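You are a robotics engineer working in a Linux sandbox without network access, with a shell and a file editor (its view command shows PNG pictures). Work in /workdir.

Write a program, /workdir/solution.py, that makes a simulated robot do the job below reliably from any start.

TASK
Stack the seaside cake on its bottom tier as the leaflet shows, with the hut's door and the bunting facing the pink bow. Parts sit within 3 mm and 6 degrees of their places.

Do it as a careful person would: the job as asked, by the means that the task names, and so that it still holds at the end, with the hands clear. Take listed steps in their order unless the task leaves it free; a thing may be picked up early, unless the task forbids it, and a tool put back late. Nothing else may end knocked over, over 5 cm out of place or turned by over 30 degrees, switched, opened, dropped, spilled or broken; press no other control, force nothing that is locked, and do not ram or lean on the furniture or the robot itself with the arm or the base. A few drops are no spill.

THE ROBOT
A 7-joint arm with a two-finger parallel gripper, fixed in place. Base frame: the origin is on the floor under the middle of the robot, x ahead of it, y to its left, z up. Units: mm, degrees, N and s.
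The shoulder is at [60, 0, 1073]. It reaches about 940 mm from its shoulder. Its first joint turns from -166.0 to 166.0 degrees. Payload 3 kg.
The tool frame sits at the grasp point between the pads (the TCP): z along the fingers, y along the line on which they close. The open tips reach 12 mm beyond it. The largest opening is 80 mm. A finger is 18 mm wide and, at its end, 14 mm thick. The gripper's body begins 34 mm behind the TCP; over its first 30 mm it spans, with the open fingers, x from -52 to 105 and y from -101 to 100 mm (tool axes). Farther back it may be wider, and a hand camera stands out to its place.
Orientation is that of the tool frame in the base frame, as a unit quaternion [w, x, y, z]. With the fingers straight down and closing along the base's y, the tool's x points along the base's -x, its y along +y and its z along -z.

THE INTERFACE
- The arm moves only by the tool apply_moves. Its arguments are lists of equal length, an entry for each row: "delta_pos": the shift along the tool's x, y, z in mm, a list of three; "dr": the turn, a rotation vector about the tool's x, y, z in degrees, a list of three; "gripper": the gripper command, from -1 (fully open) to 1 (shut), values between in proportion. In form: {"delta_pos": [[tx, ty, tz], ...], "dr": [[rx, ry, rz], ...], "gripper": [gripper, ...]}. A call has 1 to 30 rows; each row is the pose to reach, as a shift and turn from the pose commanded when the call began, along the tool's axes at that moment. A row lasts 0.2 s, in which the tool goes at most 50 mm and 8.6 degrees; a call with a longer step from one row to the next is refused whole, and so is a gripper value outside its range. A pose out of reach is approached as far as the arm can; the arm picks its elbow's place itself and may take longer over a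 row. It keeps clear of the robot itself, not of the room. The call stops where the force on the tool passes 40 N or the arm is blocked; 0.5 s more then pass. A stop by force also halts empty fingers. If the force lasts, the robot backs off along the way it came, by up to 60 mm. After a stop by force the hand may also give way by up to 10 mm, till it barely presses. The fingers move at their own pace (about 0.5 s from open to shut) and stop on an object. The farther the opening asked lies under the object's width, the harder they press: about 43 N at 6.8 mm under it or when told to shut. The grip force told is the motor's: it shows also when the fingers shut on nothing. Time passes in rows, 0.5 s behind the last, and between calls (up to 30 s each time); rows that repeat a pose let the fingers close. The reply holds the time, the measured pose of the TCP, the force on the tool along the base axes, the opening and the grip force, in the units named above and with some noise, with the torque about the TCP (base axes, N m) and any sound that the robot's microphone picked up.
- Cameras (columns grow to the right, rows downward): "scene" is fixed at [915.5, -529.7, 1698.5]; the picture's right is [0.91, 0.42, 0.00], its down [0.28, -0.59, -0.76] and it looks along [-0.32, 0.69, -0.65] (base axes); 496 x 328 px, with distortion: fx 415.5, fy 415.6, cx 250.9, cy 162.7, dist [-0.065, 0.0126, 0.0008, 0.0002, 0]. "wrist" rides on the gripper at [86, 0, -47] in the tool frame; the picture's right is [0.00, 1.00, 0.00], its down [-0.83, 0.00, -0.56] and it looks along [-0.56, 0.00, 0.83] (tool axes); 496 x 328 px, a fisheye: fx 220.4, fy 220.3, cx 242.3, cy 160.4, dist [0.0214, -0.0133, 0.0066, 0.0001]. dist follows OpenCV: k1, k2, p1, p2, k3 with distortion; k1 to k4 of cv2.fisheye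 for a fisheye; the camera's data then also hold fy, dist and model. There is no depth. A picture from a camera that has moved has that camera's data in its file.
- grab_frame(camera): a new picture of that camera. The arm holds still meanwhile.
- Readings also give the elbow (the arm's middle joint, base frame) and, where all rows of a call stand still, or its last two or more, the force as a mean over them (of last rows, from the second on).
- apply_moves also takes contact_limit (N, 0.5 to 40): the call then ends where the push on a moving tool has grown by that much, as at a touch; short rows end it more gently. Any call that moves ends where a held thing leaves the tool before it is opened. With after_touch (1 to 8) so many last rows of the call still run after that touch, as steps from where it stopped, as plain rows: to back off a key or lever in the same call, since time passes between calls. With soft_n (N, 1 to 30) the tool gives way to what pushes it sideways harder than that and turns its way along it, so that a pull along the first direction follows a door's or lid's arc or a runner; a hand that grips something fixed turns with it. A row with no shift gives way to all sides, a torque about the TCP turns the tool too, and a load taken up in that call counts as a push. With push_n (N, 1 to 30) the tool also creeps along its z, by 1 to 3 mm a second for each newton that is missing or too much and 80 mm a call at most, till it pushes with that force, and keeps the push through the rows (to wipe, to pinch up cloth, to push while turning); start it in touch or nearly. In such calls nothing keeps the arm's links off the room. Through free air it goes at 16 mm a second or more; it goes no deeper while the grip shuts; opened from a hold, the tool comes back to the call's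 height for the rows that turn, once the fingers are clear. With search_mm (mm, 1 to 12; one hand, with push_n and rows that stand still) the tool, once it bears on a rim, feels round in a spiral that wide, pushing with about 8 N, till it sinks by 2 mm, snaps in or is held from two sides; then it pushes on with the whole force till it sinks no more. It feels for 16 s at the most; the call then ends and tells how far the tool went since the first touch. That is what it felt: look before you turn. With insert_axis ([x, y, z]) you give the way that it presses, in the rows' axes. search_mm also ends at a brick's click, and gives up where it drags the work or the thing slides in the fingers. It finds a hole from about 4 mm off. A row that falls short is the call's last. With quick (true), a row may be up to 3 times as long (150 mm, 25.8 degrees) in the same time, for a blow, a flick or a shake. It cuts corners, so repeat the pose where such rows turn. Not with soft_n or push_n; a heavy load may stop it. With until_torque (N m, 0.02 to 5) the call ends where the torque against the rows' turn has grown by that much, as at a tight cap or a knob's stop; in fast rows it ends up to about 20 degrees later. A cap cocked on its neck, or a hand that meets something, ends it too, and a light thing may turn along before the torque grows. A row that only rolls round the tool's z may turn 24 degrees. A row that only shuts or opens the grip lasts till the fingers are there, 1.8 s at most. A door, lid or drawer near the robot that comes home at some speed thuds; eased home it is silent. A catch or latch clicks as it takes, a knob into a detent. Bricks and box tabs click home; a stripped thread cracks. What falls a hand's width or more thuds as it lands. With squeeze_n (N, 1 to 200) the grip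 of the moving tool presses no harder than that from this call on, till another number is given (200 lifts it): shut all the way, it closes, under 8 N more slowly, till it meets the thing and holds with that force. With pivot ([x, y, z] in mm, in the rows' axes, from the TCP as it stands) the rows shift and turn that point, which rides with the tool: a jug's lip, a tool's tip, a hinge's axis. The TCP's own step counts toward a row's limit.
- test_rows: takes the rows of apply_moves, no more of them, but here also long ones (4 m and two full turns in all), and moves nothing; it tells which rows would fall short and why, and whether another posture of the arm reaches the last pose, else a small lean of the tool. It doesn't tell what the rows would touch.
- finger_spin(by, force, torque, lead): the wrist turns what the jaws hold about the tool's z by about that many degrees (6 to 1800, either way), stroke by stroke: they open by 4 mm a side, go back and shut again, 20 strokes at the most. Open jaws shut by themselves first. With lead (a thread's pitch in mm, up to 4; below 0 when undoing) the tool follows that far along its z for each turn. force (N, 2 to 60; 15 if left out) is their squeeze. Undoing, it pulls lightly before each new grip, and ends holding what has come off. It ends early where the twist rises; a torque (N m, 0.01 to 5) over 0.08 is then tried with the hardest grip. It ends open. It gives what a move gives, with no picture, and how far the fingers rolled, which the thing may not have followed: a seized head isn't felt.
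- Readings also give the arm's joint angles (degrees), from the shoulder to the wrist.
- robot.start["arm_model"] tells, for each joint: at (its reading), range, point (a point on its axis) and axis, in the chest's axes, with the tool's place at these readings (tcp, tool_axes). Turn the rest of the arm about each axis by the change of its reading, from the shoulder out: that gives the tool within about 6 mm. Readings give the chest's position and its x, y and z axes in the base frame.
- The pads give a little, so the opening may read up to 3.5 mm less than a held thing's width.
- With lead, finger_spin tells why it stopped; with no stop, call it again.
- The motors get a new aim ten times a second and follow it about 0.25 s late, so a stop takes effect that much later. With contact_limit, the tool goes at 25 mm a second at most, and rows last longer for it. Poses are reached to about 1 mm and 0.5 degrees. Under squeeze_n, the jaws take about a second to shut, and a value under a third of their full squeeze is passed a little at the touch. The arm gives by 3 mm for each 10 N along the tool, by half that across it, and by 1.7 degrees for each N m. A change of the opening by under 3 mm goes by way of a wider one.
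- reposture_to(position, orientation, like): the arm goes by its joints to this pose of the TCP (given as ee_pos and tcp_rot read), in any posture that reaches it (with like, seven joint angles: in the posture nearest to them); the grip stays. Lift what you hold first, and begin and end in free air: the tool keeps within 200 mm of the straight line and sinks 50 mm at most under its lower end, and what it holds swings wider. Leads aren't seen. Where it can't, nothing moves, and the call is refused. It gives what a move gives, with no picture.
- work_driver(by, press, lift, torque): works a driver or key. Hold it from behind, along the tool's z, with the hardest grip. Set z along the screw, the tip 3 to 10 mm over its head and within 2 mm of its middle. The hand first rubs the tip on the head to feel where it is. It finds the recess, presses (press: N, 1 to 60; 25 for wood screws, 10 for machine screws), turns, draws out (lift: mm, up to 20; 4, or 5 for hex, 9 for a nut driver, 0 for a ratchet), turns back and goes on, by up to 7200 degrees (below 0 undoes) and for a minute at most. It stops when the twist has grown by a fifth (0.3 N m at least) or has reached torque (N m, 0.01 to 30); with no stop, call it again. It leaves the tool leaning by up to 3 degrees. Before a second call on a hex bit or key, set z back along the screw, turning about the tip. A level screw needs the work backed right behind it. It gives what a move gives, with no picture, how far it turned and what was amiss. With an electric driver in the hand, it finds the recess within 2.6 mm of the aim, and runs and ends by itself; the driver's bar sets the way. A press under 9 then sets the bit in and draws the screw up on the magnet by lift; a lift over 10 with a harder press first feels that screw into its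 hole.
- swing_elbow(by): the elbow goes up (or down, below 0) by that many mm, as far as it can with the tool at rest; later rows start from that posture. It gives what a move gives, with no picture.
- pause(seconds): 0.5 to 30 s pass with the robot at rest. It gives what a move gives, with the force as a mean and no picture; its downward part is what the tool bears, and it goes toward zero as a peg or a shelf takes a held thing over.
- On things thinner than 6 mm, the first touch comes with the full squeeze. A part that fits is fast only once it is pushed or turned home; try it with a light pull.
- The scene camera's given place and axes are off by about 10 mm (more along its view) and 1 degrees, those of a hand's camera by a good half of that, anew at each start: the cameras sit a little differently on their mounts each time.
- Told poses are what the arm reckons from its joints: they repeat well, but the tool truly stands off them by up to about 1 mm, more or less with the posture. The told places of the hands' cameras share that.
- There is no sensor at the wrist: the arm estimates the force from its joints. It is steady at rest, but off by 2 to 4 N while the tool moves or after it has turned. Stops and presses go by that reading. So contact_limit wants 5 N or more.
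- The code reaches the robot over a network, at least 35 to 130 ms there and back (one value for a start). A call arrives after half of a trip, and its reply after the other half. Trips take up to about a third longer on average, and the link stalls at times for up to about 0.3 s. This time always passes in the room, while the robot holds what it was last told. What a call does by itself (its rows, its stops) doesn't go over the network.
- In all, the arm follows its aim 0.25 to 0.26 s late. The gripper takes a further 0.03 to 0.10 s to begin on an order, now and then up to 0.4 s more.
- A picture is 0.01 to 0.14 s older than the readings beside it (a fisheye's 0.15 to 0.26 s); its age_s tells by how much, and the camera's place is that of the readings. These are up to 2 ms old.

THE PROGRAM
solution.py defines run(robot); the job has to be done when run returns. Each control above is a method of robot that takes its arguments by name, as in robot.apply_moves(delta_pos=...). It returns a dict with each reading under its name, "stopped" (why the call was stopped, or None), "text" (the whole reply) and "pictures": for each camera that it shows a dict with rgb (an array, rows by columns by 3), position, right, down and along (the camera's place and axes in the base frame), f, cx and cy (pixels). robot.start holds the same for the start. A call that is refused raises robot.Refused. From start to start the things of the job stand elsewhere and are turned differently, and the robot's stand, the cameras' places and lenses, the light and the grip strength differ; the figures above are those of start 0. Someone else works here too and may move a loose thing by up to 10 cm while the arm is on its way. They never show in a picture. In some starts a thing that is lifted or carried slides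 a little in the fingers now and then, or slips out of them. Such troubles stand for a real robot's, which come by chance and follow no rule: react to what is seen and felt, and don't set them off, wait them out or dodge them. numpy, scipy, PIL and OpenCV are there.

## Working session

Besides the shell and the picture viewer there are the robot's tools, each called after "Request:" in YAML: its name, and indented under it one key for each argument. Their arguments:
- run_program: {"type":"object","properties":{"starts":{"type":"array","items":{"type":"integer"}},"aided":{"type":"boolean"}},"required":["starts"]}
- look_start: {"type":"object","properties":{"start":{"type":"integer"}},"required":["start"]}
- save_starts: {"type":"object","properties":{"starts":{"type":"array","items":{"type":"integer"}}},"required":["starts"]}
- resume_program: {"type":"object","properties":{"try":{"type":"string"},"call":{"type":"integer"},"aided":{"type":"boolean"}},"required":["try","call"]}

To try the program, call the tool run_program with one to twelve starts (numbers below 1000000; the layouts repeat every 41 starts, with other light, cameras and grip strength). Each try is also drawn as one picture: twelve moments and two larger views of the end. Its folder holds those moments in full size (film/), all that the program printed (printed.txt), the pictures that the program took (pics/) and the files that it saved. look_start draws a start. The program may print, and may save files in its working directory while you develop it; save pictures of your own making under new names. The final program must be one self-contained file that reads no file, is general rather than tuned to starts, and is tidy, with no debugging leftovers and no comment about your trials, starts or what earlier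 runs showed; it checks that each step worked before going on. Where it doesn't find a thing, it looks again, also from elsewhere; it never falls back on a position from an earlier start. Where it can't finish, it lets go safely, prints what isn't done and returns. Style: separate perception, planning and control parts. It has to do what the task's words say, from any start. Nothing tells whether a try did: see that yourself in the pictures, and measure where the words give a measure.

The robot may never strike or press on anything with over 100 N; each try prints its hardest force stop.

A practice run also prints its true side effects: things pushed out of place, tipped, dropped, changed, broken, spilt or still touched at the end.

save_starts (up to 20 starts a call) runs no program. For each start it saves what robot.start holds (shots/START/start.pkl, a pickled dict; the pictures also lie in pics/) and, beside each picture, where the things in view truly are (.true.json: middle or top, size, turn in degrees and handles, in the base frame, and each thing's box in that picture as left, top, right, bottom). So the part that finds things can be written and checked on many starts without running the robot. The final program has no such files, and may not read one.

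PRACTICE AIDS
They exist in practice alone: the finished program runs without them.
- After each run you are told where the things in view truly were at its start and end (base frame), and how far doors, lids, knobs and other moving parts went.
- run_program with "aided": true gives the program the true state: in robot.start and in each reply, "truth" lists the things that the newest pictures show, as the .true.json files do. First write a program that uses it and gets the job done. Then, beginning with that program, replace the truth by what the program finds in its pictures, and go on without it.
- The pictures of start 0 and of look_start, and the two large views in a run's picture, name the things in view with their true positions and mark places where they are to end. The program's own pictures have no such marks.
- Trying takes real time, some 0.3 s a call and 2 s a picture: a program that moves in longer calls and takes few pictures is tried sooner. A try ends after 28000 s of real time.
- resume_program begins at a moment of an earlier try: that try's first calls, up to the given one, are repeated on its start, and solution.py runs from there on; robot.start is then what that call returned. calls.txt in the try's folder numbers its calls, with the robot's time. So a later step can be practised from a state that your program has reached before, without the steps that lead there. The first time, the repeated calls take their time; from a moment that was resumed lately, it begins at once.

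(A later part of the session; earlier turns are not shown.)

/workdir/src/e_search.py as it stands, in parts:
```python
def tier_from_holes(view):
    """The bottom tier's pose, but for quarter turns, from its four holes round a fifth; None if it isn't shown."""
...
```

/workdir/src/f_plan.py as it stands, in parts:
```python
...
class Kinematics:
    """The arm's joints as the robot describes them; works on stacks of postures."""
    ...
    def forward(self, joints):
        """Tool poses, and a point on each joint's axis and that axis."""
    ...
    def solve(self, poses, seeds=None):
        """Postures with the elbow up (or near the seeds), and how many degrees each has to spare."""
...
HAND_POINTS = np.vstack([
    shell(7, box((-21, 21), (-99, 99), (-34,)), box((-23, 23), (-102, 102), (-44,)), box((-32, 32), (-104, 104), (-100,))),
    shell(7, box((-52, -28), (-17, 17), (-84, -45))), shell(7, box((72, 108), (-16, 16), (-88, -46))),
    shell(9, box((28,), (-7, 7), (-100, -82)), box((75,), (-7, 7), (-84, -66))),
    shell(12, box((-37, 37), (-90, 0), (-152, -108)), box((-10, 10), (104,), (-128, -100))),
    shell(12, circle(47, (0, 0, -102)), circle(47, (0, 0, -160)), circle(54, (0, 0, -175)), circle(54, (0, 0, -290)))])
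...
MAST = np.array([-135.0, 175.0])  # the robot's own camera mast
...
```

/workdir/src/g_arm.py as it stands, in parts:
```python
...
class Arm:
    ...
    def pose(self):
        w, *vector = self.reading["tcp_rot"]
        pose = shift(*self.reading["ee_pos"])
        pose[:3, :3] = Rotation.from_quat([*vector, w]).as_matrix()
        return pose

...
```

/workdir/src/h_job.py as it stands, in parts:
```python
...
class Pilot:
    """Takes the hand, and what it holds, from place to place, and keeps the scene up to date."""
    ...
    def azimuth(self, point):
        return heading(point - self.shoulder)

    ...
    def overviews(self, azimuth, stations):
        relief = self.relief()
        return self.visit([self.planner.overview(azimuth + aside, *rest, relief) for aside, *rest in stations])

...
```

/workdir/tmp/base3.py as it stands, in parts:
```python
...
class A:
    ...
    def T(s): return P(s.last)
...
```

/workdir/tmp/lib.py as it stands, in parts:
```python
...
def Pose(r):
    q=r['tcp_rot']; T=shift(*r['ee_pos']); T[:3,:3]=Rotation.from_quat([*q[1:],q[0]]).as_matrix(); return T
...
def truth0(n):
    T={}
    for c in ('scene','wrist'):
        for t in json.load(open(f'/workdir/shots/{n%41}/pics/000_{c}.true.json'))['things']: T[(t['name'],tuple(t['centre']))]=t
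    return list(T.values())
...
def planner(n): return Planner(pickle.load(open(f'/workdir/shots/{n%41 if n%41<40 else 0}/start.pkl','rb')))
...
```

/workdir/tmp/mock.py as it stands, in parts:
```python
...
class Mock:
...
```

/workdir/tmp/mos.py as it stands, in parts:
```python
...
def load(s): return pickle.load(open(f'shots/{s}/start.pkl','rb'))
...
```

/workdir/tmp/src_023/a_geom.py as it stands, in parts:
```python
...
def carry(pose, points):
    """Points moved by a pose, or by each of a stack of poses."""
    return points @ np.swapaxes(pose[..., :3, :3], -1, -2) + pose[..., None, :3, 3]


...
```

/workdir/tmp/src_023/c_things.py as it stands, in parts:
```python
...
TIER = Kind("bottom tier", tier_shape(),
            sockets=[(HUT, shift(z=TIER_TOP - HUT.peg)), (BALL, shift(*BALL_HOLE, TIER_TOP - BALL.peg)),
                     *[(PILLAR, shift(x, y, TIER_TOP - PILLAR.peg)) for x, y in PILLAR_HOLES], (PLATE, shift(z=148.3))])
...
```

Request:
run_program:
  starts: [80,96,44,153,144,159,160,149,154,151,143,167]
  aided: true

```text
start 80: the program ran to its end; ended at 710 s after 419 calls; force stops 0; side effects: none; picture: runs/024_start80/film.png
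truly, at the start (base frame, mm): bottom tier middle [486.0, 392.0, 780.0], turned -36.0 degrees; cake pillar middle [237.0, 488.0, 801.0], turned -45.0 degrees; cake pillar middle [283.0, 443.0, 801.0], turned -45.0 degrees; cake pillar middle [283.0, 533.0, 801.0], turned -45.0 degrees; cake pillar middle [328.0, 488.0, 801.0], turned -45.0 degrees; separator plate middle [382.0, 648.0, 763.0], turned 55.0 degrees; top tier middle [802.0, 282.0, 796.0], turned 159.0 degrees; beach hut middle [590.0, 293.0, 757.0], turned 14.0 degrees; beach ball middle [491.0, 140.0, 762.0], turned -98.0 degrees; bunting arch middle [658.0, 185.0, 799.0], turned -45.0 degrees
truly, at the end (base frame, mm): bottom tier middle [486.0, 391.0, 780.0], turned -36.0 degrees; cake pillar middle [539.0, 401.0, 839.0], turned -33.0 degrees; cake pillar middle [433.0, 382.0, 839.0], turned 36.0 degrees; cake pillar middle [494.0, 339.0, 839.0], turned -32.0 degrees; separator plate middle [486.0, 392.0, 911.0], turned 55.0 degrees; top tier middle [486.0, 391.0, 957.0], turned 145.0 degrees; beach hut middle [486.0, 392.0, 839.0], turned -36.0 degrees; beach ball middle [542.0, 352.0, 824.0], turned -125.0 degrees; bunting arch middle [485.0, 390.0, 998.0], turned -35.0 degrees
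The cake is stacked.

start 96: the program ran to its end; ended at 621 s after 362 calls; force stops 0; side effects: none; picture: runs/024_start96/film.png
truly, at the start (base frame, mm): bottom tier middle [194.0, 609.0, 780.0], turned -101.0 degrees; cake pillar middle [-77.0, 463.0, 801.0], turned 0.0 degrees; cake pillar middle [-13.0, 463.0, 801.0], turned 0.0 degrees; cake pillar middle [-77.0, 527.0, 801.0], turned 0.0 degrees; cake pillar middle [-13.0, 527.0, 801.0], turned 0.0 degrees; separator plate middle [-84.0, 662.0, 763.0], turned 115.0 degrees; top tier middle [403.0, 759.0, 796.0], turned 15.0 degrees; beach hut middle [469.0, 399.0, 775.0], turned 152.0 degrees; beach ball middle [635.0, 556.0, 753.0], turned -77.0 degrees; bunting arch middle [435.0, 546.0, 799.0], turned 0.0 degrees
truly, at the end (base frame, mm): bottom tier middle [195.0, 612.0, 780.0], turned -101.0 degrees; cake pillar middle [165.0, 656.0, 839.0], turned -84.0 degrees; cake pillar middle [240.0, 642.0, 839.0], turned -99.0 degrees; cake pillar middle [151.0, 581.0, 839.0], turned -105.0 degrees; cake pillar middle [225.0, 567.0, 839.0], turned -68.0 degrees; separator plate middle [195.0, 612.0, 911.0], turned -10.0 degrees; top tier middle [195.0, 613.0, 957.0], turned -100.0 degrees; beach hut middle [195.0, 612.0, 839.0], turned -101.0 degrees; beach ball middle [182.0, 544.0, 824.0], turned -160.0 degrees; bunting arch middle [195.0, 613.0, 997.0], turned -100.0 degrees
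The cake is stacked.

start 44: the program ran to its end; ended at 585 s after 362 calls; force stops 0; side effects: none; picture: runs/024_start44/film.png
truly, at the start (base frame, mm): bottom tier middle [209.0, 578.0, 780.0], turned -11.0 degrees; cake pillar middle [-27.0, 513.0, 801.0], turned 0.0 degrees; cake pillar middle [37.0, 513.0, 801.0], turned 0.0 degrees; cake pillar middle [-27.0, 577.0, 801.0], turned 0.0 degrees; cake pillar middle [37.0, 577.0, 801.0], turned 0.0 degrees; separator plate middle [-34.0, 695.0, 763.0], turned 4.0 degrees; top tier middle [385.0, 813.0, 796.0], turned 127.0 degrees; beach hut middle [600.0, 487.0, 775.0], turned 3.0 degrees; beach ball middle [397.0, 606.0, 762.0], turned 27.0 degrees; bunting arch middle [485.0, 596.0, 799.0], turned 0.0 degrees
truly, at the end (base frame, mm): bottom tier middle [209.0, 577.0, 780.0], turned -11.0 degrees; cake pillar middle [253.0, 608.0, 839.0], turned -3.0 degrees; cake pillar middle [164.0, 547.0, 839.0], turned -3.0 degrees; cake pillar middle [239.0, 533.0, 839.0], turned -10.0 degrees; separator plate middle [209.0, 578.0, 911.0], turned -101.0 degrees; top tier middle [208.0, 578.0, 957.0], turned 169.0 degrees; beach hut middle [209.0, 577.0, 839.0], turned -11.0 degrees; beach ball middle [277.0, 565.0, 824.0], turned 169.0 degrees; bunting arch middle [208.0, 577.0, 998.0], turned -11.0 degrees
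The cake is stacked.

start 153: the program ran to its end; ended at 707 s after 400 calls; force stops 0; side effects: none; picture: runs/024_start153/film.png
truly, at the start (base frame, mm): bottom tier middle [191.0, 539.0, 780.0], turned -28.0 degrees; cake pillar middle [-77.0, 463.0, 801.0], turned 0.0 degrees; cake pillar middle [-13.0, 463.0, 801.0], turned 0.0 degrees; cake pillar middle [-77.0, 527.0, 801.0], turned 0.0 degrees; cake pillar middle [-13.0, 527.0, 801.0], turned 0.0 degrees; separator plate middle [-190.0, 642.0, 763.0], turned -86.0 degrees; top tier middle [331.0, 782.0, 796.0], turned -51.0 degrees; beach hut middle [571.0, 554.0, 757.0], turned -47.0 degrees; beach ball middle [590.0, 474.0, 750.0], turned 89.0 degrees; bunting arch middle [435.0, 546.0, 799.0], turned 0.0 degrees
truly, at the end (base frame, mm): bottom tier middle [192.0, 538.0, 780.0], turned -28.0 degrees; cake pillar middle [244.0, 554.0, 839.0], turned -12.0 degrees; cake pillar middle [208.0, 487.0, 839.0], turned -21.0 degrees; cake pillar middle [141.0, 523.0, 839.0], turned -12.0 degrees; separator plate middle [193.0, 539.0, 911.0], turned -118.0 degrees; top tier middle [193.0, 539.0, 957.0], turned 152.0 degrees; beach ball middle [253.0, 506.0, 824.0], turned 152.0 degrees; bunting arch middle [192.0, 538.0, 998.0], turned -28.0 degrees
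The cake is stacked.

start 144: the program ran to its end; ended at 702 s after 430 calls; force stops 0; side effects: none; picture: runs/024_start144/film.png
truly, at the start (base frame, mm): bottom tier middle [470.0, 373.0, 780.0], turned 158.0 degrees; cake pillar middle [202.0, 453.0, 801.0], turned -45.0 degrees; cake pillar middle [247.0, 407.0, 801.0], turned -45.0 degrees; cake pillar middle [247.0, 498.0, 801.0], turned -45.0 degrees; cake pillar middle [293.0, 453.0, 801.0], turned -45.0 degrees; separator plate middle [343.0, 598.0, 763.0], turned 140.0 degrees; top tier middle [774.0, 114.0, 796.0], turned 135.0 degrees; beach hut middle [650.0, 241.0, 775.0], turned 179.0 degrees; beach ball middle [731.0, -19.0, 750.0], turned 31.0 degrees; bunting arch middle [623.0, 149.0, 799.0], turned -45.0 degrees
truly, at the end (base frame, mm): bottom tier middle [471.0, 373.0, 780.0], turned 158.0 degrees; cake pillar middle [422.0, 351.0, 839.0], turned -123.0 degrees; cake pillar middle [493.0, 324.0, 839.0], turned -112.0 degrees; separator plate middle [472.0, 373.0, 911.0], turned -22.0 degrees; top tier middle [472.0, 373.0, 957.0], turned -21.0 degrees; beach ball middle [407.0, 399.0, 824.0], turned -82.0 degrees; bunting arch middle [473.0, 374.0, 998.0], turned 159.0 degrees
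The cake is stacked.

start 159: the program ran to its end; ended at 699 s after 444 calls; force stops 0; side effects: none; picture: runs/024_start159/film.png
truly, at the start (base frame, mm): bottom tier middle [549.0, 266.0, 780.0], turned -52.0 degrees; cake pillar middle [344.0, 382.0, 801.0], turned -45.0 degrees; cake pillar middle [389.0, 337.0, 801.0], turned -45.0 degrees; cake pillar middle [389.0, 427.0, 801.0], turned -45.0 degrees; cake pillar middle [434.0, 382.0, 801.0], turned -45.0 degrees; separator plate middle [446.0, 530.0, 763.0], turned 38.0 degrees; top tier middle [922.0, 192.0, 796.0], turned -112.0 degrees; beach hut middle [810.0, 298.0, 775.0], turned 53.0 degrees; beach ball middle [660.0, 20.0, 762.0], turned -152.0 degrees; bunting arch middle [765.0, 79.0, 799.0], turned -45.0 degrees; leaflet middle [620.0, 682.0, 873.0], turned -48.0 degrees
truly, at the end (base frame, mm): bottom tier middle [549.0, 266.0, 780.0], turned -52.0 degrees; cake pillar middle [603.0, 260.0, 839.0], turned -45.0 degrees; cake pillar middle [495.0, 273.0, 839.0], turned -44.0 degrees; cake pillar middle [543.0, 213.0, 839.0], turned -51.0 degrees; separator plate middle [549.0, 267.0, 911.0], turned -52.0 degrees; top tier middle [549.0, 268.0, 957.0], turned 128.0 degrees; beach hut middle [549.0, 267.0, 839.0], turned -52.0 degrees; beach ball middle [592.0, 212.0, 824.0], turned -97.0 degrees; bunting arch middle [548.0, 266.0, 997.0], turned -52.0 degrees
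Setback: the cake pillar slipped out of the fingers.
Setback: the separator plate isn't where it was.
The separator plate seems to have left its place.
Setback: the separator plate isn't where it was.
The beach ball seems to have left its place.
The cake pillar seems to have left its place.
The cake is stacked.

start 160: the program ran to its end; ended at 603 s after 369 calls; force stops 0; side effects: none; picture: runs/024_start160/film.png
truly, at the start (base frame, mm): bottom tier middle [499.0, 284.0, 780.0], turned 62.0 degrees; cake pillar middle [308.0, 417.0, 801.0], turned -45.0 degrees; cake pillar middle [354.0, 372.0, 801.0], turned -45.0 degrees; cake pillar middle [354.0, 462.0, 801.0], turned -45.0 degrees; cake pillar middle [399.0, 417.0, 801.0], turned -45.0 degrees; separator plate middle [435.0, 583.0, 763.0], turned 53.0 degrees; top tier middle [884.0, 334.0, 796.0], turned 168.0 degrees; beach hut middle [617.0, 148.0, 775.0], turned -30.0 degrees; beach ball middle [805.0, 107.0, 762.0], turned -112.0 degrees; bunting arch middle [729.0, 114.0, 799.0], turned -45.0 degrees
truly, at the end (base frame, mm): bottom tier middle [498.0, 283.0, 780.0], turned 62.0 degrees; cake pillar middle [550.0, 299.0, 839.0], turned 62.0 degrees; cake pillar middle [446.0, 268.0, 839.0], turned -148.0 degrees; cake pillar middle [513.0, 232.0, 839.0], turned 60.0 degrees; separator plate middle [498.0, 283.0, 911.0], turned -119.0 degrees; top tier middle [497.0, 283.0, 957.0], turned -118.0 degrees; bunting arch middle [498.0, 282.0, 998.0], turned 62.0 degrees
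The cake is stacked.

start 149: the program ran to its end; ended at 569 s after 354 calls; force stops 0; side effects: none; picture: runs/024_start149/film.png
truly, at the start (base frame, mm): bottom tier middle [596.0, 367.0, 780.0], turned -90.0 degrees; cake pillar middle [463.0, 627.0, 801.0], turned -90.0 degrees; cake pillar middle [463.0, 563.0, 801.0], turned -90.0 degrees; cake pillar middle [527.0, 627.0, 801.0], turned -90.0 degrees; cake pillar middle [527.0, 563.0, 801.0], turned -90.0 degrees; separator plate middle [677.0, 572.0, 763.0], turned 90.0 degrees; top tier middle [751.0, 116.0, 796.0], turned 43.0 degrees; beach hut middle [647.0, -5.0, 775.0], turned 22.0 degrees; beach ball middle [418.0, 273.0, 762.0], turned 68.0 degrees; bunting arch middle [546.0, 115.0, 799.0], turned -90.0 degrees
truly, at the end (base frame, mm): bottom tier middle [596.0, 367.0, 780.0], turned -90.0 degrees; cake pillar middle [558.0, 405.0, 839.0], turned -180.0 degrees; cake pillar middle [634.0, 405.0, 839.0], turned 178.0 degrees; cake pillar middle [558.0, 329.0, 839.0], turned -177.0 degrees; cake pillar middle [634.0, 329.0, 839.0], turned -179.0 degrees; separator plate middle [596.0, 367.0, 911.0], turned -90.0 degrees; top tier middle [597.0, 367.0, 957.0], turned 90.0 degrees; beach hut middle [596.0, 367.0, 839.0], turned -90.0 degrees; beach ball middle [596.0, 298.0, 824.0], turned -45.0 degrees; bunting arch middle [595.0, 367.0, 998.0], turned -90.0 degrees
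The cake is stacked.

start 154: the program ran to its end; ended at 667 s after 405 calls; force stops 0; side effects: none; picture: runs/024_start154/film.png
truly, at the start (base frame, mm): bottom tier middle [679.0, 323.0, 780.0], turned 111.0 degrees; cake pillar middle [379.0, 417.0, 801.0], turned -45.0 degrees; cake pillar middle [424.0, 372.0, 801.0], turned -45.0 degrees; cake pillar middle [424.0, 463.0, 801.0], turned -45.0 degrees; cake pillar middle [469.0, 417.0, 801.0], turned -45.0 degrees; separator plate middle [519.0, 561.0, 763.0], turned 127.0 degrees; top tier middle [919.0, 218.0, 796.0], turned -60.0 degrees; beach hut middle [914.0, 14.0, 775.0], turned 142.0 degrees; beach ball middle [530.0, 178.0, 762.0], turned 40.0 degrees; bunting arch middle [800.0, 114.0, 799.0], turned -45.0 degrees
truly, at the end (base frame, mm): bottom tier middle [678.0, 323.0, 780.0], turned 111.0 degrees; cake pillar middle [727.0, 301.0, 839.0], turned 113.0 degrees; cake pillar middle [656.0, 274.0, 839.0], turned 104.0 degrees; cake pillar middle [629.0, 345.0, 839.0], turned 108.0 degrees; separator plate middle [679.0, 323.0, 911.0], turned 111.0 degrees; top tier middle [679.0, 323.0, 957.0], turned 111.0 degrees; beach hut middle [678.0, 323.0, 839.0], turned 111.0 degrees; beach ball middle [654.0, 388.0, 824.0], turned 81.0 degrees; bunting arch middle [678.0, 323.0, 997.0], turned 111.0 degrees
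The cake is stacked.

start 151: the program ran to its end; ended at 836 s after 497 calls; force stops 0; side effects: none; picture: runs/024_start151/film.png
truly, at the start (base frame, mm): bottom tier middle [220.0, 685.0, 780.0], turned 174.0 degrees; cake pillar middle [-27.0, 513.0, 801.0], turned 0.0 degrees; cake pillar middle [37.0, 513.0, 801.0], turned 0.0 degrees; cake pillar middle [-27.0, 577.0, 801.0], turned 0.0 degrees; cake pillar middle [37.0, 577.0, 801.0], turned 0.0 degrees; separator plate middle [-4.0, 754.0, 763.0], turned 2.0 degrees; top tier middle [514.0, 754.0, 796.0], turned 158.0 degrees; beach hut middle [628.0, 658.0, 775.0], turned 26.0 degrees; beach ball middle [531.0, 452.0, 762.0], turned 0.0 degrees; bunting arch middle [485.0, 596.0, 799.0], turned 0.0 degrees
truly, at the end (base frame, mm): bottom tier middle [219.0, 684.0, 780.0], turned 174.0 degrees; cake pillar middle [185.0, 726.0, 839.0], turned 84.0 degrees; cake pillar middle [178.0, 650.0, 839.0], turned -7.0 degrees; cake pillar middle [253.0, 643.0, 839.0], turned -6.0 degrees; separator plate middle [220.0, 685.0, 911.0], turned -6.0 degrees; top tier middle [220.0, 685.0, 957.0], turned 175.0 degrees; beach hut middle [220.0, 685.0, 839.0], turned 174.0 degrees; beach ball middle [151.0, 691.0, 824.0], turned -6.0 degrees; bunting arch middle [221.0, 685.0, 997.0], turned 175.0 degrees
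Setback: the fingers didn't close on the beach ball.
Setback: the beach ball isn't where it was.
Setback: the cake pillar slipped out of the fingers.
Setback: the separator plate isn't where it was.
Setback: the separator plate isn't where it was.
The cake is stacked.

start 143: the program ran to its end; ended at 738 s after 446 calls; force stops 0; side effects: none; picture: runs/024_start143/film.png
truly, at the start (base frame, mm): bottom tier middle [236.0, 600.0, 780.0], turned -46.0 degrees; cake pillar middle [-27.0, 513.0, 801.0], turned 0.0 degrees; cake pillar middle [37.0, 513.0, 801.0], turned 0.0 degrees; cake pillar middle [-27.0, 577.0, 801.0], turned 0.0 degrees; cake pillar middle [37.0, 577.0, 801.0], turned 0.0 degrees; separator plate middle [-127.0, 721.0, 763.0], turned -27.0 degrees; top tier middle [493.0, 739.0, 796.0], turned -21.0 degrees; beach hut middle [618.0, 601.0, 775.0], turned -79.0 degrees; beach ball middle [441.0, 526.0, 768.0], turned -1.0 degrees; bunting arch middle [485.0, 596.0, 799.0], turned 0.0 degrees
truly, at the end (base frame, mm): bottom tier middle [236.0, 600.0, 780.0], turned -46.0 degrees; cake pillar middle [290.0, 599.0, 839.0], turned -46.0 degrees; cake pillar middle [235.0, 546.0, 839.0], turned -46.0 degrees; cake pillar middle [182.0, 601.0, 839.0], turned -48.0 degrees; separator plate middle [236.0, 600.0, 911.0], turned -46.0 degrees; top tier middle [236.0, 600.0, 957.0], turned 134.0 degrees; beach hut middle [236.0, 600.0, 839.0], turned -46.0 degrees; beach ball middle [284.0, 550.0, 824.0], turned 74.0 degrees; bunting arch middle [237.0, 601.0, 998.0], turned -46.0 degrees
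Setback: the beach hut isn't where it was.
The cake is stacked.

start 167: the program ran to its end; ended at 0 s after 0 calls; force stops 0; side effects: none; picture: runs/024_start167/film.png
truly, at the start (base frame, mm): bottom tier middle [209.0, 578.0, 780.0], turned -11.0 degrees; cake pillar middle [-27.0, 513.0, 801.0], turned 0.0 degrees; cake pillar middle [37.0, 513.0, 801.0], turned 0.0 degrees; cake pillar middle [-27.0, 577.0, 801.0], turned 0.0 degrees; cake pillar middle [37.0, 577.0, 801.0], turned 0.0 degrees; separator plate middle [-34.0, 695.0, 763.0], turned 4.0 degrees; top tier middle [385.0, 813.0, 796.0], turned 127.0 degrees; beach hut middle [600.0, 487.0, 775.0], turned 3.0 degrees; beach ball middle [397.0, 606.0, 762.0], turned 27.0 degrees; bunting arch middle [485.0, 596.0, 799.0], turned 0.0 degrees
truly, at the end (base frame, mm): bottom tier middle [209.0, 578.0, 780.0], turned -11.0 degrees; cake pillar middle [-27.0, 513.0, 801.0], turned 0.0 degrees; cake pillar middle [37.0, 513.0, 801.0], turned 0.0 degrees; cake pillar middle [-27.0, 577.0, 801.0], turned 0.0 degrees; cake pillar middle [37.0, 577.0, 801.0], turned 0.0 degrees; separator plate middle [-34.0, 695.0, 763.0], turned 4.0 degrees; top tier middle [385.0, 813.0, 796.0], turned 127.0 degrees; beach hut middle [600.0, 487.0, 775.0], turned 3.0 degrees; beach ball middle [397.0, 606.0, 762.0], turned 27.0 degrees; bunting arch middle [485.0, 596.0, 799.0], turned 0.0 degrees
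Setback: there is no clear way for the arm.
Setback: there is no clear way for the arm.
Setback: there is no clear way for the arm.
Setback: there is no clear way for the arm.
Setback: there is no clear way for the arm.
Not done: whole cake.
```

```bash
cd /workdir; cat > tmp/tr.sh <<'E'
#!/bin/bash
# trace without the routine lines, from the first trouble on
awk '/SETBACK|GONE|DOUBT|rake|follow|False/ {on=1} on' /workdir/runs/$1/trace.txt | grep -v -E "^ *[0-9.]+ (sight|press|gauge|picked|released)" | grep -v "'seat')" | sed 's/np.float64//' | cut -c1-${3:-160} | head -${2:-30}
E
chmod +x tmp/tr.sh; for s in 159 151 143; do echo "== $s"; tmp/tr.sh 024_start$s 26; done; ls runs/024_start167 runs/024_start167/pics
```

```text
== 159
 131.7 locate beach ball [14, 15] True p[660.   20.9 740.4] y117.2 t0.0 0.82 ERR [-0.   0.9  0.8] y-1 t0 9.1s
 178.9 locate cake pillar [20, 21] True p[389.  337.  743.8] y-44.5 t0.2 0.77 ERR [0.1 0.1 0.6] y0 t0 1.9s
 235.3 locate cake pillar [26, 27] True p[343.8 382.3 743.8] y-45.4 t0.1 0.75 ERR [-0.2  0.4  0.6] y-0 t0 2.9s
 254.8    follow stopped in row 6: the held thing left the tool; the commanded pose is  {} [343.7, 382.4, 893.4] w 0.0
 254.8 SETBACK the cake pillar slipped out of the fingers v 28
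 265.7 locate cake pillar [29, 30] True p[345.4 380.6 744.2] y-44.9 t0.5 0.67 ERR [1.1 0.  1. ] y7 t0 2.8s
 279.0 locate cake pillar [31, 32] True p[344.3 381.9 743.8] y-45.2 t0.1 0.74 ERR [0.3 0.9 0.5] y7 t0 1.5s
 334.2 locate cake pillar [37, 38] True p[434.3 382.1 743.8] y-43.3 t0.2 0.77 ERR [0.4 0.3 0.6] y2 t0 0.9s
 385.7 locate cake pillar [43, 44] True p[389.4 427.6 743.7] y-45.2 t0.1 0.76 ERR [0.3 0.6 0.5] y-0 t0 2.8s
 441.5 locate separator plate [49, 50] True p[445.8 530.9 740.3] y15.0 t0.0 0.75 ERR [-0.3  0.9  0.8] y-1 t0 1.4s
 510.9 locate top tier [55, 56] True p[922.  192.3 740.3] y-111.8 t0.0 0.84 ERR [0.  0.3 0.3] y0 t0 13.0s
 542.1 SETBACK the separator plate isn't where it was v 58
 552.9 GONE separator plate [59, 60] ERR [0.5 1.2 1.1] y-0 t0
 552.9 DOUBT separator plate [59, 60] ERR [0.5 1.2 1.1] y-0 t0
 559.2 SETBACK the separator plate isn't where it was v 61
 569.4 DOUBT beach ball [62, 63] ERR [0.  0.2 0.8] y-1 t0
 569.4 GONE cake pillar [62, 63] ERR [-0.1  0.1  1.1] y-1 t0
 569.4 DOUBT cake pillar [62, 63] ERR [-0.1  0.1  1.1] y-1 t0
 601.1 locate beach ball [67, 68] True p[592.6 214.  802. ] y171.3 t1.3 0.73 ERR [0.9 1.6 0.5] y-2 t0 1.9s
 612.9 locate cake pillar [69, 70] True p[543.  210.3 783. ] y-51.8 t0.9 0.58 ERR [-0.1 -1.8  1.7] y-1 t0 8.4s
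 628.2 locate separator plate [71, 72] True p[549.7 267.2 888.4] y-74.2 t1.3 0.58 ERR [0.2 0.2 0.9] y0 t0 4.2s
 644.3 locate bunting arch [73, 74] True p[766.7  80.5 744.2] y-45.3 t2.2 0.77 ERR [ 0.1  0.2 -0.2] y-0 t2 0.9s
== 151
 143.2 locate beach ball [15, 16] True p[531.5 452.4 740.4] y90.9 t0.0 0.85 ERR [0.5 0.4 0.9] y1 t0 9.0s
 160.1 SETBACK the fingers didn't close on the beach ball v 17
 187.7 GONE beach ball [20, 21] ERR [-80.5   9.6  12.8] y-2 t70
 187.7 locate beach ball [20, 21] True p[591.8 448.3 744.1] y70.1 t71.5 0.84 ERR [0.5 0.2 1.2] y7 t70 6.3s
 187.7 SETBACK the beach ball isn't where it was v 21
 215.0 locate beach ball [24, 25] True p[592.3 448.5 743.5] y69.9 t70.3 0.82 ERR [0.8 0.4 1.1] y7 t70 6.0s
 240.1 place True False
 252.5 place False True
 265.1 locate beach ball [29, 30] True p[592.4 448.9 743.5] y69.9 t70.5 0.81 ERR [ 1.  -0.2  1. ] y7 t70 2.8s
 327.5 locate cake pillar [35, 36] True p[ 37.1 512.5 743.6] y-179.1 t0.3 0.80 ERR [ 0.2 -0.2  0.3] y1 t0 1.0s
 350.3    follow stopped in row 5: the held thing left the tool; the commanded pose is  {} [37.4, 513.1, 892.6] w 0.0
 350.3 SETBACK the cake pillar slipped out of the fingers v 37
 363.0 locate cake pillar [38, 39] True p[ 40.7 513.  744.4] y-179.7 t1.1 0.82 ERR [ 2.6 -0.1  1.1] y7 t0 2.5s
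 374.6 locate cake pillar [40, 41] True p[ 37.8 513.  743.8] y180.0 t0.2 0.79 ERR [0.8 0.2 0.6] y7 t0 2.5s
 439.6 locate cake pillar [46, 47] True p[-26.4 512.7 743.8] y179.9 t0.2 0.80 ERR [ 0.6 -0.1  0.5] y-0 t0 1.7s
 500.0 locate cake pillar [52, 53] True p[ 37.4 576.4 743.9] y-178.7 t0.3 0.81 ERR [ 0.5 -0.3  0.7] y1 t0 2.7s
 553.5 locate cake pillar [58, 59] True p[-26.7 576.8 743.8] y-178.4 t0.2 0.81 ERR [ 0.4 -0.1  0.5] y2 t0 2.5s
 613.5 locate separator plate [64, 65] True p[ -3.6 753.5 740.4] y-43.4 t0.0 0.79 ERR [ 0.4 -0.5  0.9] y-0 t0 5.1s
 677.4 locate top tier [70, 71] True p[514.7 753.8 740.4] y-21.8 t0.0 0.87 ERR [ 0.7 -0.2  0.4] y0 t0 5.7s
 707.3 SETBACK the separator plate isn't where it was v 73
 726.6 SETBACK the separator plate isn't where it was v 76
 776.4 locate bunting arch [82, 83] True p[485.4 598.6 744. ] y0.0 t2.1 0.84 ERR [ 0.3  0.6 -0.4] y0 t2 0.8s
== 143
 100.7 GONE beach hut [10] ERR [20.6 93.7 18.9] y81 t86
 100.7 locate beach hut [10] True p[608.5 473.2 755.1] y-160.4 t86.3 0.79 ERR [-0.3 -0.7  0.4] y-0 t86 3.6s
 100.7 SETBACK the beach hut isn't where it was v 10
 126.2 locate beach hut [13, 14] True p[609.2 474.  755.1] y-159.9 t86.1 0.71 ERR [ 0.1 -0.   0.4] y0 t86 8.6s
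 126.2 transfer beach hut ((16.5), 9.4, 'lean 4/90', 'p[-192.2  487.2  755.5] y-159.9 t86.0') 26.9s
 174.7 place False True
 185.2 locate beach hut [18, 19] True p[-191.8  486.4  755.7] y-159.6 t86.4 0.72 ERR [-0.1  0.3  0.9] y0 t86 6.0s
 185.2 transfer beach hut ((6.1), 36, 'lean 26/60', 'p[289.4 598.9 804.6] y-46.5 t0.0') 13.7s
 247.3 place False True
 259.8 locate beach hut [23, 24] True p[289.6 598.3 804. ] y-137.0 t0.1 0.77 ERR [-0.4  0.3  0.2] y0 t0 6.5s
 306.5 locate beach ball [29, 30] True p[440.4 525.6 747. ] y88.8 t2.5 0.74 ERR [0.1 0.3 1.4] y-0 t3 4.4s
 360.7 locate cake pillar [35, 36] True p[ 36.2 512.7 744.1] y1.9 t0.3 0.78 ERR [-0.6 -0.   0.8] y2 t0 1.2s
 407.7 locate cake pillar [41, 42] True p[-27.6 513.  744.2] y-1.1 t0.2 0.74 ERR [-0.6  0.2  0.9] y-1 t0 2.9s
 456.3 locate cake pillar [47, 48] True p[ 36.5 576.7 744.3] y1.8 t0.2 0.77 ERR [-0.5 -0.   1.1] y2 t0 3.9s
 509.1 locate cake pillar [53, 54] True p[-27.4 577.  744.3] y-1.5 t0.1 0.76 ERR [-0.4  0.1  1.1] y-1 t0 3.1s
 559.4 locate separator plate [59, 60] True p[-127.6  720.6  740.7] y-4.3 t0.1 0.73 ERR [-0.6 -0.5  1.2] y0 t0 4.5s
 620.4 locate top tier [65, 66] True p[492.3 738.8 740.7] y158.9 t0.0 0.83 ERR [-0.7 -0.2  0.7] y-0 t0 6.1s
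 680.3 locate bunting arch [71, 72] True p[485.  598.5 744.5] y-0.2 t2.1 0.77 ERR [-0.2  0.5  0. ] y-0 t2 0.9s
runs/024_start167:
film
film.png
pics
printed.txt
solution.py
trace.txt

runs/024_start167/pics:
000_scene.json
000_scene.png
000_wrist.json
000_wrist.png
```

Request:
save_starts:
  starts: [167]

```text
shots/167: start.pkl, pics/000_scene.true.json, pics/000_wrist.true.json
```

```bash
cd /workdir; cat > tmp/v4.py <<'E'
exec(open('/workdir/tmp/lib.py').read())
for n in [167]+list(range(0,40,3)):
    s=pickle.load(open(f'/workdir/shots/{n}/start.pkl','rb')); K=Kinematics(s); T=Pose(s); j,sp=K.solve(T[None],np.array([s['joint angles']]))
    print(n,s['ee_pos'],s['tcp_rot'],s['joint angles'],K.shoulder.round(),sp.round(),'above %.0f'%(T[2,3]-K.shoulder[2]))
E
OMP_NUM_THREADS=1 python3 tmp/v4.py; grep -n -A14 "locate top tier \[55" runs/024_start159/trace.txt | cut -c1-170;  grep -n -A12 "locate beach ball \[24" runs/024_start151/trace.txt | cut -c1-170; grep -h "sight" runs/024_*/trace.txt | grep base | awk '{for(i=1;i<=NF;i++) if($i=="w") print $(i-1), ($(i+1)>20&&$(i+1)<22.5)?"top":"other"}' | sort | uniq -c | head -30 | tr '\n' ';'
```

```text
167 [-149.9, 358.8, 1071.7] [0.0, 0.0, 1.0, -0.001] [57.9, -41.8, 54.8, 140.2, 35.1, 71.0, 91.5] [  60.    0. 1073.] [18.] above -1
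0 [390.6, -15.5, 1096.6] [0.0, -0.001, 1.0, 0.0] [1.7, -41.0, -3.8, 152.2, -2.7, 68.9, -0.3] [  60.    0. 1073.] [12.] above 23
3 [370.4, 419.4, 1019.5] [0.0, -0.001, 1.0, 0.0] [53.3, -1.0, 0.3, 127.8, 0.0, 53.2, 53.4] [  60.    0. 1073.] [36.] above -53
6 [169.2, 474.4, 1068.7] [0.0, 0.0, 1.0, 0.0] [76.5, -10.1, 0.5, 130.4, 0.1, 59.7, 76.9] [  60.    0. 1073.] [32.] above -4
9 [426.7, 230.6, 1057.7] [0.0, -0.001, 1.0, 0.0] [30.4, -18.8, 1.7, 140.9, 0.7, 57.9, 31.6] [  60.    0. 1073.] [23.] above -15
12 [163.6, 386.0, 1095.5] [-0.001, 0.001, 1.0, 0.001] [73.7, -27.2, 1.1, 142.4, 0.6, 64.7, 74.5] [  60.    0. 1073.] [21.] above 22
15 [476.6, 90.6, 1054.4] [0.0, 0.0, 1.0, 0.0] [12.0, -19.9, 0.3, 142.4, 0.1, 57.5, 12.2] [  60.    0. 1073.] [22.] above -18
18 [449.6, 86.8, 1020.4] [0.0, 0.0, 1.0, 0.0] [11.3, -22.3, 1.3, 149.9, 0.6, 52.4, 12.1] [  60.   -0. 1073.] [14.] above -53
21 [498.6, -71.7, 1063.1] [0.0, 0.0, 1.0, 0.0] [-7.7, -17.2, -1.5, 138.5, -0.5, 58.6, -8.9] [  60.    0. 1073.] [25.] above -10
24 [309.8, 432.2, 1105.5] [0.0, 0.0, 1.0, 0.0] [59.3, -9.7, 0.7, 124.4, 0.1, 65.3, 59.9] [  60.    0. 1073.] [40.] above 32
27 [-126.1, 496.3, 1027.0] [0.0, 0.0, 1.0, 0.001] [108.7, -0.2, 1.8, 125.7, 0.0, 54.5, 110.6] [  60.    0. 1073.] [-2.] above -46
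30 [-12.3, 485.5, 1065.1] [0.0, 0.001, 1.0, 0.002] [33.8, -19.8, 60.7, 129.5, 19.6, 61.7, 83.6] [  60.   -0. 1073.] [25.] above -8
33 [164.9, 374.5, 1053.3] [0.0, 0.001, 1.0, 0.0] [72.7, -26.8, 1.6, 148.6, 0.8, 58.3, 73.7] [  60.    0. 1073.] [15.] above -20
36 [177.2, 434.1, 1017.2] [0.0, -0.001, 1.0, 0.0] [74.3, -12.8, 0.6, 141.5, 0.2, 51.4, 74.7] [  60.    0. 1073.] [23.] above -56
39 [321.7, 458.4, 1063.1] [0.0, 0.0, 1.0, 0.0] [59.6, -2.9, 0.6, 123.2, 0.1, 59.6, 60.2] [  60.    0. 1073.] [41.] above -10
72: 510.9 locate top tier [55, 56] True p[922.  192.3 740.3] y-111.8 t0.0 0.84 ERR [0.  0.3 0.3] y0 t0 13.0s
73- 510.9 transfer top tier (np.float64(5.5), 21.5, 'lean 30/30', 'seat') 4.2s
74- 534.9 picked top tier v 57 w 21.4
75- 542.1 SETBACK the separator plate isn't where it was v 58
76- 552.9 GONE separator plate [59, 60] ERR [0.5 1.2 1.1] y-0 t0
77- 552.9 DOUBT separator plate [59, 60] ERR [0.5 1.2 1.1] y-0 t0
78- 559.2 SETBACK the separator plate isn't where it was v 61
79- 569.4 DOUBT beach ball [62, 63] ERR [0.  0.2 0.8] y-1 t0
80- 569.4 GONE cake pillar [62, 63] ERR [-0.1  0.1  1.1] y-1 t0
81- 569.4 DOUBT cake pillar [62, 63] ERR [-0.1  0.1  1.1] y-1 t0
82- 575.4 sight 64 hand [-0.5  0.3 -0.4  0.   2.3 -0.1] 0.85 base [ 0.4 -0.1  0.   0. ] 0.45 w 21.2 ERR [0.1 0.4 0.8] y0 t3
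83- 578.0 sight 65 hand [ 0.1 -0.2  0.1 -0.1 -0.2  0.1] 0.84 base [-0.1 -0.   0.  -0.1] 0.54 w 21.2 ERR [-0.4  0.6  0.8] y0 t0
84- 585.1 press 41.5 12 False went 36.9 side [0.3 0.6] [-2.9, 0.2, 9.4]
85- 589.9 released top tier v 66 [ -0.3   0.7  -0.   -0.   -0.  179.7] 0.74 ERR [-0.2  0.5  1.1] y0 t0
86- 601.1 locate beach ball [67, 68] True p[592.6 214.  802. ] y171.3 t1.3 0.73 ERR [0.9 1.6 0.5] y-2 t0 1.9s
28: 215.0 locate beach ball [24, 25] True p[592.3 448.5 743.5] y69.9 t70.3 0.82 ERR [0.8 0.4 1.1] y7 t70 6.0s
29- 215.0 transfer beach ball (np.float64(6.7), 28, 'lean 18/52', 'seat') 14.8s
30- 240.1 picked beach ball v 26 w 26.4
31- 240.1 place True False
32- 243.0 sight 27 hand [-0.1 -0.2  0.2  1.4 -0.1 -0.5] 0.86 w 26.4 ERR [ 0.5 -0.4  0.5] y4 t70
33- 245.2 sight 28 hand [-0.3  0.5  0.1  0.   0.2 -0.2] 0.86 w 26.4 ERR [ 0.6 -0.5  0.9] y6 t70
34- 248.9 press 8.5 12 False went 4.2 side [0.6 0.2] [-1.8, -1.9, 7.7]
35- 252.5 place False True
36- 265.1 locate beach ball [29, 30] True p[592.4 448.9 743.5] y69.9 t70.5 0.81 ERR [ 1.  -0.2  1. ] y7 t70 2.8s
37- 265.1 transfer beach ball (np.float64(7.3), 28, 'lean 12/58', 'seat') 11.6s
38- 292.0 picked beach ball v 31 w 26.4
39- 299.8 sight 32 hand [ 0.7 -0.1  0.7 -0.3  0.3  0.5] 0.90 base [-0.8  0.1  0.  -0. ] 0.94 w 26.4 ERR [0.6 0.3 1.1] y-0 t1
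40- 302.3 sight 33 hand [-0.4  0.2 -0.2  0.2 -0.   0.3] 0.88 base [0.2 0.1 0.  0. ] 0.94 w 26.4 ERR [0.5 0.4 1.5] y0 t1
      1 0.36 other;      1 0.43 other;      1 0.44 other;      2 0.45 top;      1 0.47 top;      1 0.48 top;      1 0.49 top;      1 0.52 top;      1 0.53 other;      1 0.54 top;      2 0.55 other;      1 0.56 other;      1 0.57 top;      1 0.61 top;      2 0.65 top;      1 0.66 top;      2 0.67 top;      3 0.68 other;      1 0.69 other;      3 0.70 other;      2 0.71 other;      4 0.72 other;      1 0.72 top;      3 0.73 other;      1 0.73 top;      4 0.74 other;      2 0.75 other;      1 0.76 other;      2 0.76 top;      8 0.77 other;
```

View /workdir/runs/024_start167/pics/000_wrist.png

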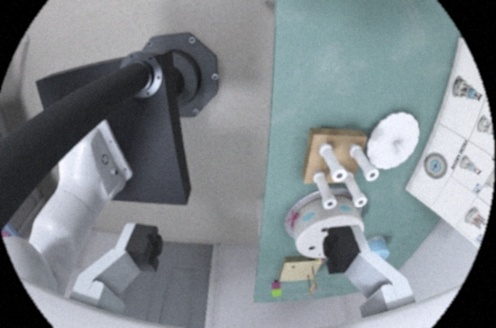

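Request:
save_starts:
  starts: [205,206,207,208,209,210,211,212,213,214,215,216,217,218,219,220,221,222,223,224]

```text
shots/205: start.pkl, pics/000_scene.true.json, pics/000_wrist.true.json
shots/206: start.pkl, pics/000_scene.true.json, pics/000_wrist.true.json
shots/207: start.pkl, pics/000_scene.true.json, pics/000_wrist.true.json
shots/208: start.pkl, pics/000_scene.true.json, pics/000_wrist.true.json
shots/209: start.pkl, pics/000_scene.true.json, pics/000_wrist.true.json
shots/210: start.pkl, pics/000_scene.true.json, pics/000_wrist.true.json
shots/211: start.pkl, pics/000_scene.true.json, pics/000_wrist.true.json
shots/212: start.pkl, pics/000_scene.true.json, pics/000_wrist.true.json
shots/213: start.pkl, pics/000_scene.true.json, pics/000_wrist.true.json
shots/214: start.pkl, pics/000_scene.true.json, pics/000_wrist.true.json
shots/215: start.pkl, pics/000_scene.true.json, pics/000_wrist.true.json
shots/216: start.pkl, pics/000_scene.true.json, pics/000_wrist.true.json
shots/217: start.pkl, pics/000_scene.true.json, pics/000_wrist.true.json
shots/218: start.pkl, pics/000_scene.true.json, pics/000_wrist.true.json
shots/219: start.pkl, pics/000_scene.true.json, pics/000_wrist.true.json
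shots/220: start.pkl, pics/000_scene.true.json, pics/000_wrist.true.json
shots/221: start.pkl, pics/000_scene.true.json, pics/000_wrist.true.json
shots/222: start.pkl, pics/000_scene.true.json, pics/000_wrist.true.json
shots/223: start.pkl, pics/000_scene.true.json, pics/000_wrist.true.json
shots/224: start.pkl, pics/000_scene.true.json, pics/000_wrist.true.json
```

Request:
save_starts:
  starts: [225,226,227,228,229,230,231,232,233,234,235,236,237,238,239,240,241,242,243,244]

```text
shots/225: start.pkl, pics/000_scene.true.json, pics/000_wrist.true.json
shots/226: start.pkl, pics/000_scene.true.json, pics/000_wrist.true.json
shots/227: start.pkl, pics/000_scene.true.json, pics/000_wrist.true.json
shots/228: start.pkl, pics/000_scene.true.json, pics/000_wrist.true.json
shots/229: start.pkl, pics/000_scene.true.json, pics/000_wrist.true.json
shots/230: start.pkl, pics/000_scene.true.json, pics/000_wrist.true.json
shots/231: start.pkl, pics/000_scene.true.json, pics/000_wrist.true.json
shots/232: start.pkl, pics/000_scene.true.json, pics/000_wrist.true.json
shots/233: start.pkl, pics/000_scene.true.json, pics/000_wrist.true.json
shots/234: start.pkl, pics/000_scene.true.json, pics/000_wrist.true.json
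shots/235: start.pkl, pics/000_scene.true.json, pics/000_wrist.true.json
shots/236: start.pkl, pics/000_scene.true.json, pics/000_wrist.true.json
shots/237: start.pkl, pics/000_scene.true.json, pics/000_wrist.true.json
shots/238: start.pkl, pics/000_scene.true.json, pics/000_wrist.true.json
shots/239: start.pkl, pics/000_scene.true.json, pics/000_wrist.true.json
shots/240: start.pkl, pics/000_scene.true.json, pics/000_wrist.true.json
shots/241: start.pkl, pics/000_scene.true.json, pics/000_wrist.true.json
shots/242: start.pkl, pics/000_scene.true.json, pics/000_wrist.true.json
shots/243: start.pkl, pics/000_scene.true.json, pics/000_wrist.true.json
shots/244: start.pkl, pics/000_scene.true.json, pics/000_wrist.true.json
```

Request:
save_starts:
  starts: [246,247,248,249,250,251,252,253,254,255,256,257,258,259,260,261,262,263,264,265]

```text
shots/246: start.pkl, pics/000_scene.true.json, pics/000_wrist.true.json
shots/247: start.pkl, pics/000_scene.true.json, pics/000_wrist.true.json
shots/248: start.pkl, pics/000_scene.true.json, pics/000_wrist.true.json
shots/249: start.pkl, pics/000_scene.true.json, pics/000_wrist.true.json
shots/250: start.pkl, pics/000_scene.true.json, pics/000_wrist.true.json
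shots/251: start.pkl, pics/000_scene.true.json, pics/000_wrist.true.json
shots/252: start.pkl, pics/000_scene.true.json, pics/000_wrist.true.json
shots/253: start.pkl, pics/000_scene.true.json, pics/000_wrist.true.json
shots/254: start.pkl, pics/000_scene.true.json, pics/000_wrist.true.json
shots/255: start.pkl, pics/000_scene.true.json, pics/000_wrist.true.json
shots/256: start.pkl, pics/000_scene.true.json, pics/000_wrist.true.json
shots/257: start.pkl, pics/000_scene.true.json, pics/000_wrist.true.json
shots/258: start.pkl, pics/000_scene.true.json, pics/000_wrist.true.json
shots/259: start.pkl, pics/000_scene.true.json, pics/000_wrist.true.json
shots/260: start.pkl, pics/000_scene.true.json, pics/000_wrist.true.json
shots/261: start.pkl, pics/000_scene.true.json, pics/000_wrist.true.json
shots/262: start.pkl, pics/000_scene.true.json, pics/000_wrist.true.json
shots/263: start.pkl, pics/000_scene.true.json, pics/000_wrist.true.json
shots/264: start.pkl, pics/000_scene.true.json, pics/000_wrist.true.json
shots/265: start.pkl, pics/000_scene.true.json, pics/000_wrist.true.json
```

Request:
save_starts:
  starts: [266,267,268,269,270,271,272,273,274,275,276,277,278,279,280,281,282,283,284,285]

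```text
shots/266: start.pkl, pics/000_scene.true.json, pics/000_wrist.true.json
shots/267: start.pkl, pics/000_scene.true.json, pics/000_wrist.true.json
shots/268: start.pkl, pics/000_scene.true.json, pics/000_wrist.true.json
shots/269: start.pkl, pics/000_scene.true.json, pics/000_wrist.true.json
shots/270: start.pkl, pics/000_scene.true.json, pics/000_wrist.true.json
shots/271: start.pkl, pics/000_scene.true.json, pics/000_wrist.true.json
shots/272: start.pkl, pics/000_scene.true.json, pics/000_wrist.true.json
shots/273: start.pkl, pics/000_scene.true.json, pics/000_wrist.true.json
shots/274: start.pkl, pics/000_scene.true.json, pics/000_wrist.true.json
shots/275: start.pkl, pics/000_scene.true.json, pics/000_wrist.true.json
shots/276: start.pkl, pics/000_scene.true.json, pics/000_wrist.true.json
shots/277: start.pkl, pics/000_scene.true.json, pics/000_wrist.true.json
shots/278: start.pkl, pics/000_scene.true.json, pics/000_wrist.true.json
shots/279: start.pkl, pics/000_scene.true.json, pics/000_wrist.true.json
shots/280: start.pkl, pics/000_scene.true.json, pics/000_wrist.true.json
shots/281: start.pkl, pics/000_scene.true.json, pics/000_wrist.true.json
shots/282: start.pkl, pics/000_scene.true.json, pics/000_wrist.true.json
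shots/283: start.pkl, pics/000_scene.true.json, pics/000_wrist.true.json
shots/284: start.pkl, pics/000_scene.true.json, pics/000_wrist.true.json
shots/285: start.pkl, pics/000_scene.true.json, pics/000_wrist.true.json
```

```bash
cd /workdir; cat > tmp/v4.py <<'E'
import sys; sys.argv=sys.argv[:1]
exec(open('/workdir/tmp/mock.py').read())
import os
pos=[]; seen=0
for n in sorted(int(x) for x in os.listdir('/workdir/shots')):
    r=Mock(n); p=Pilot(r); K=p.planner.kinematics; T=Pose(r.start); pos.append(T[:3,3])
    tools,pts,ax=K.forward(r.j[None]); mg=[np.linalg.norm(b[...,:2]-MAST,axis=-1).min() for b in (carry(tools,HAND_POINTS[::40]),np.linspace(pts[:,3],pts[:,4],8,axis=1))]
    tier=[t for t in truth0(n) if t['name']=='bottom tier'][0]['centre']; pose=tier_from_holes(p.first_view); seen+=pose is not None
    note=''
    if pose is not None and np.linalg.norm(pose[:2,3]-tier[:2])>60: note+=' WRONG TIER'
    try:
        if pose is None: v=p.overviews(p.azimuth(T[:3,3]),[(0,420,60,0)]); note+='' if v else ' noview'
        v=p.overviews(p.azimuth(np.array(tier)),p.SWEEPS[0]); note+='' if len(v)==3 else ' views%d'%len(v)
    except Setback as e: note+=' '+str(e)
    if note or r.notes or min(mg)<130 or abs(r.start['joint angles'][2])>20: print(n,T[:3,3].round(),np.round(r.start['joint angles']),'mast',np.round(mg),'az %.0f/%.0f'%(p.azimuth(T[:3,3]),p.azimuth(np.array(tier))),pose is not None,note,r.notes[:2])
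pos=np.array(pos); print(len(pos),seen,pos.min(0),pos.max(0))
E
OMP_NUM_THREADS=1 python3 tmp/v4.py
```

```text
13 [-130.  542. 1041.] [124.   6. -15. 115.   2.  58. 108.] mast [265. 120.] az 109/71 False  []
23 [   7.  419. 1109.] [ 58. -29.  35. 137.  17.  69.  82.] mast [189. 120.] az 97/75 True  []
25 [-118.  470. 1064.] [ 81.  -8.  29. 128.   4.  59. 107.] mast [195. 110.] az 111/76 False  []
27 [-126.  496. 1027.] [109.  -0.   2. 126.   0.  54. 111.] mast [220. 121.] az 111/76 True  []
30 [ -12.  486. 1065.] [ 34. -20.  61. 130.  20.  62.  84.] mast [235. 104.] az 98/76 True  ['spare -90', 'spare -90']
35 [-126.  539. 1051.] [123.   5. -14. 116.   2.  60. 108.] mast [262. 123.] az 109/66 False  []
167 [-150.  359. 1072.] [ 58. -42.  55. 140.  35.  71.  92.] mast [81. 14.] az 120/76 False  there is no clear way for the arm []
207 [  16.  483. 1054.] [ 52. -13.  42. 132.  10.  58.  87.] mast [247. 146.] az 95/66 True  []
217 [ -20.  394. 1072.] [ 70. -30.  29. 144.  16.  63.  88.] mast [152. 118.] az 101/60 False  []
218 [  -0.  456. 1056.] [ 50. -20.  45. 136.  16.  60.  85.] mast [215. 122.] az 98/71 True  []
225 [-131.  436. 1065.] [ 99. -12.  14. 133.   3.  59. 111.] mast [159.  99.] az 114/74 False  []
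228 [  58.  418. 1080.] [ 64. -25.  24. 141.  11.  63.  81.] mast [221. 161.] az 90/75 True  []
230 [-165.  376. 1060.] [ 53. -39.  60. 138.  36.  69.  92.] mast [97. 10.] az 121/76 False  there is no clear way for the arm []
232 [-177.  463. 1076.] [ 95.  -5.  22. 123.   2.  61. 115.] mast [185.  91.] az 117/76 True  []
233 [ -40.  451. 1048.] [ 53. -20.  48. 136.  17.  58.  89.] mast [192. 107.] az 103/77 False  []
234 [-103.  474. 1102.] [ 63. -13.  44. 124.  10.  65. 101.] mast [201. 100.] az 109/73 True  []
238 [  45.  371. 1059.] [ 67. -34.  23. 150.  14.  62.  80.] mast [182. 153.] az 92/38 False  []
249 [ -93.  476. 1066.] [ 70. -10.  36. 128.   6.  60. 103.] mast [204. 115.] az 108/76 True  []
255 [ 537. -113. 1029.] [ 24.  -9. -36. 133.  -6.  54.  -9.] mast [628. 314.] az -13/37 False  []
259 [-171.  491. 1011.] [120.   3.  -5. 124.   0.  52. 115.] mast [212. 101.] az 115/71 True  []
266 [  10.  375. 1071.] [ 66. -34.  29. 148.  17.  64.  83.] mast [158. 128.] az 98/74 True  []
269 [ -62.  500. 1086.] [ 36. -15.  64. 123.  15.  64.  92.] mast [232. 101.] az 104/75 True  ['spare -90', 'spare -90']
273 [ -41.  498. 1100.] [ 28. -22.  66. 122.  22.  68.  84.] mast [236.  83.] az 101/76 True  there is no clear way for the arm []
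284 [-100.  423. 1041.] [ 83. -16.  27. 139.   9.  56. 104.] mast [151. 100.] az 111/75 False  []
121 91 [-176.6 -163.1 1008. ] [ 536.8  558.4 1117.2]
```

```bash
cd /workdir; python3 -c "
import cv2,numpy as np,json
ims=[]
for n in (167,230,273):
    ims.append(np.hstack([cv2.resize(cv2.imread(f'shots/{n}/pics/000_{c}.png'),None,fx=1.2,fy=1.2) for c in ('scene','wrist')]))
    print(n,json.load(open(f'shots/{n}/pics/000_scene.json'))['position'])
    import pickle; print(pickle.load(open(f'shots/{n}/start.pkl','rb'))['elbow'])
cv2.imwrite('tmp/s.png',np.vstack(ims))"
```

```text
167 [716.7, 235.8, 1672.8]
[-90.0, -113.0, 1340.1]
230 [-394.5, 449.5, 1662.9]
[-99.0, -91.9, 1343.0]
273 [849.5, 30.9, 1484.4]
[-55.0, 23.8, 1378.0]
```

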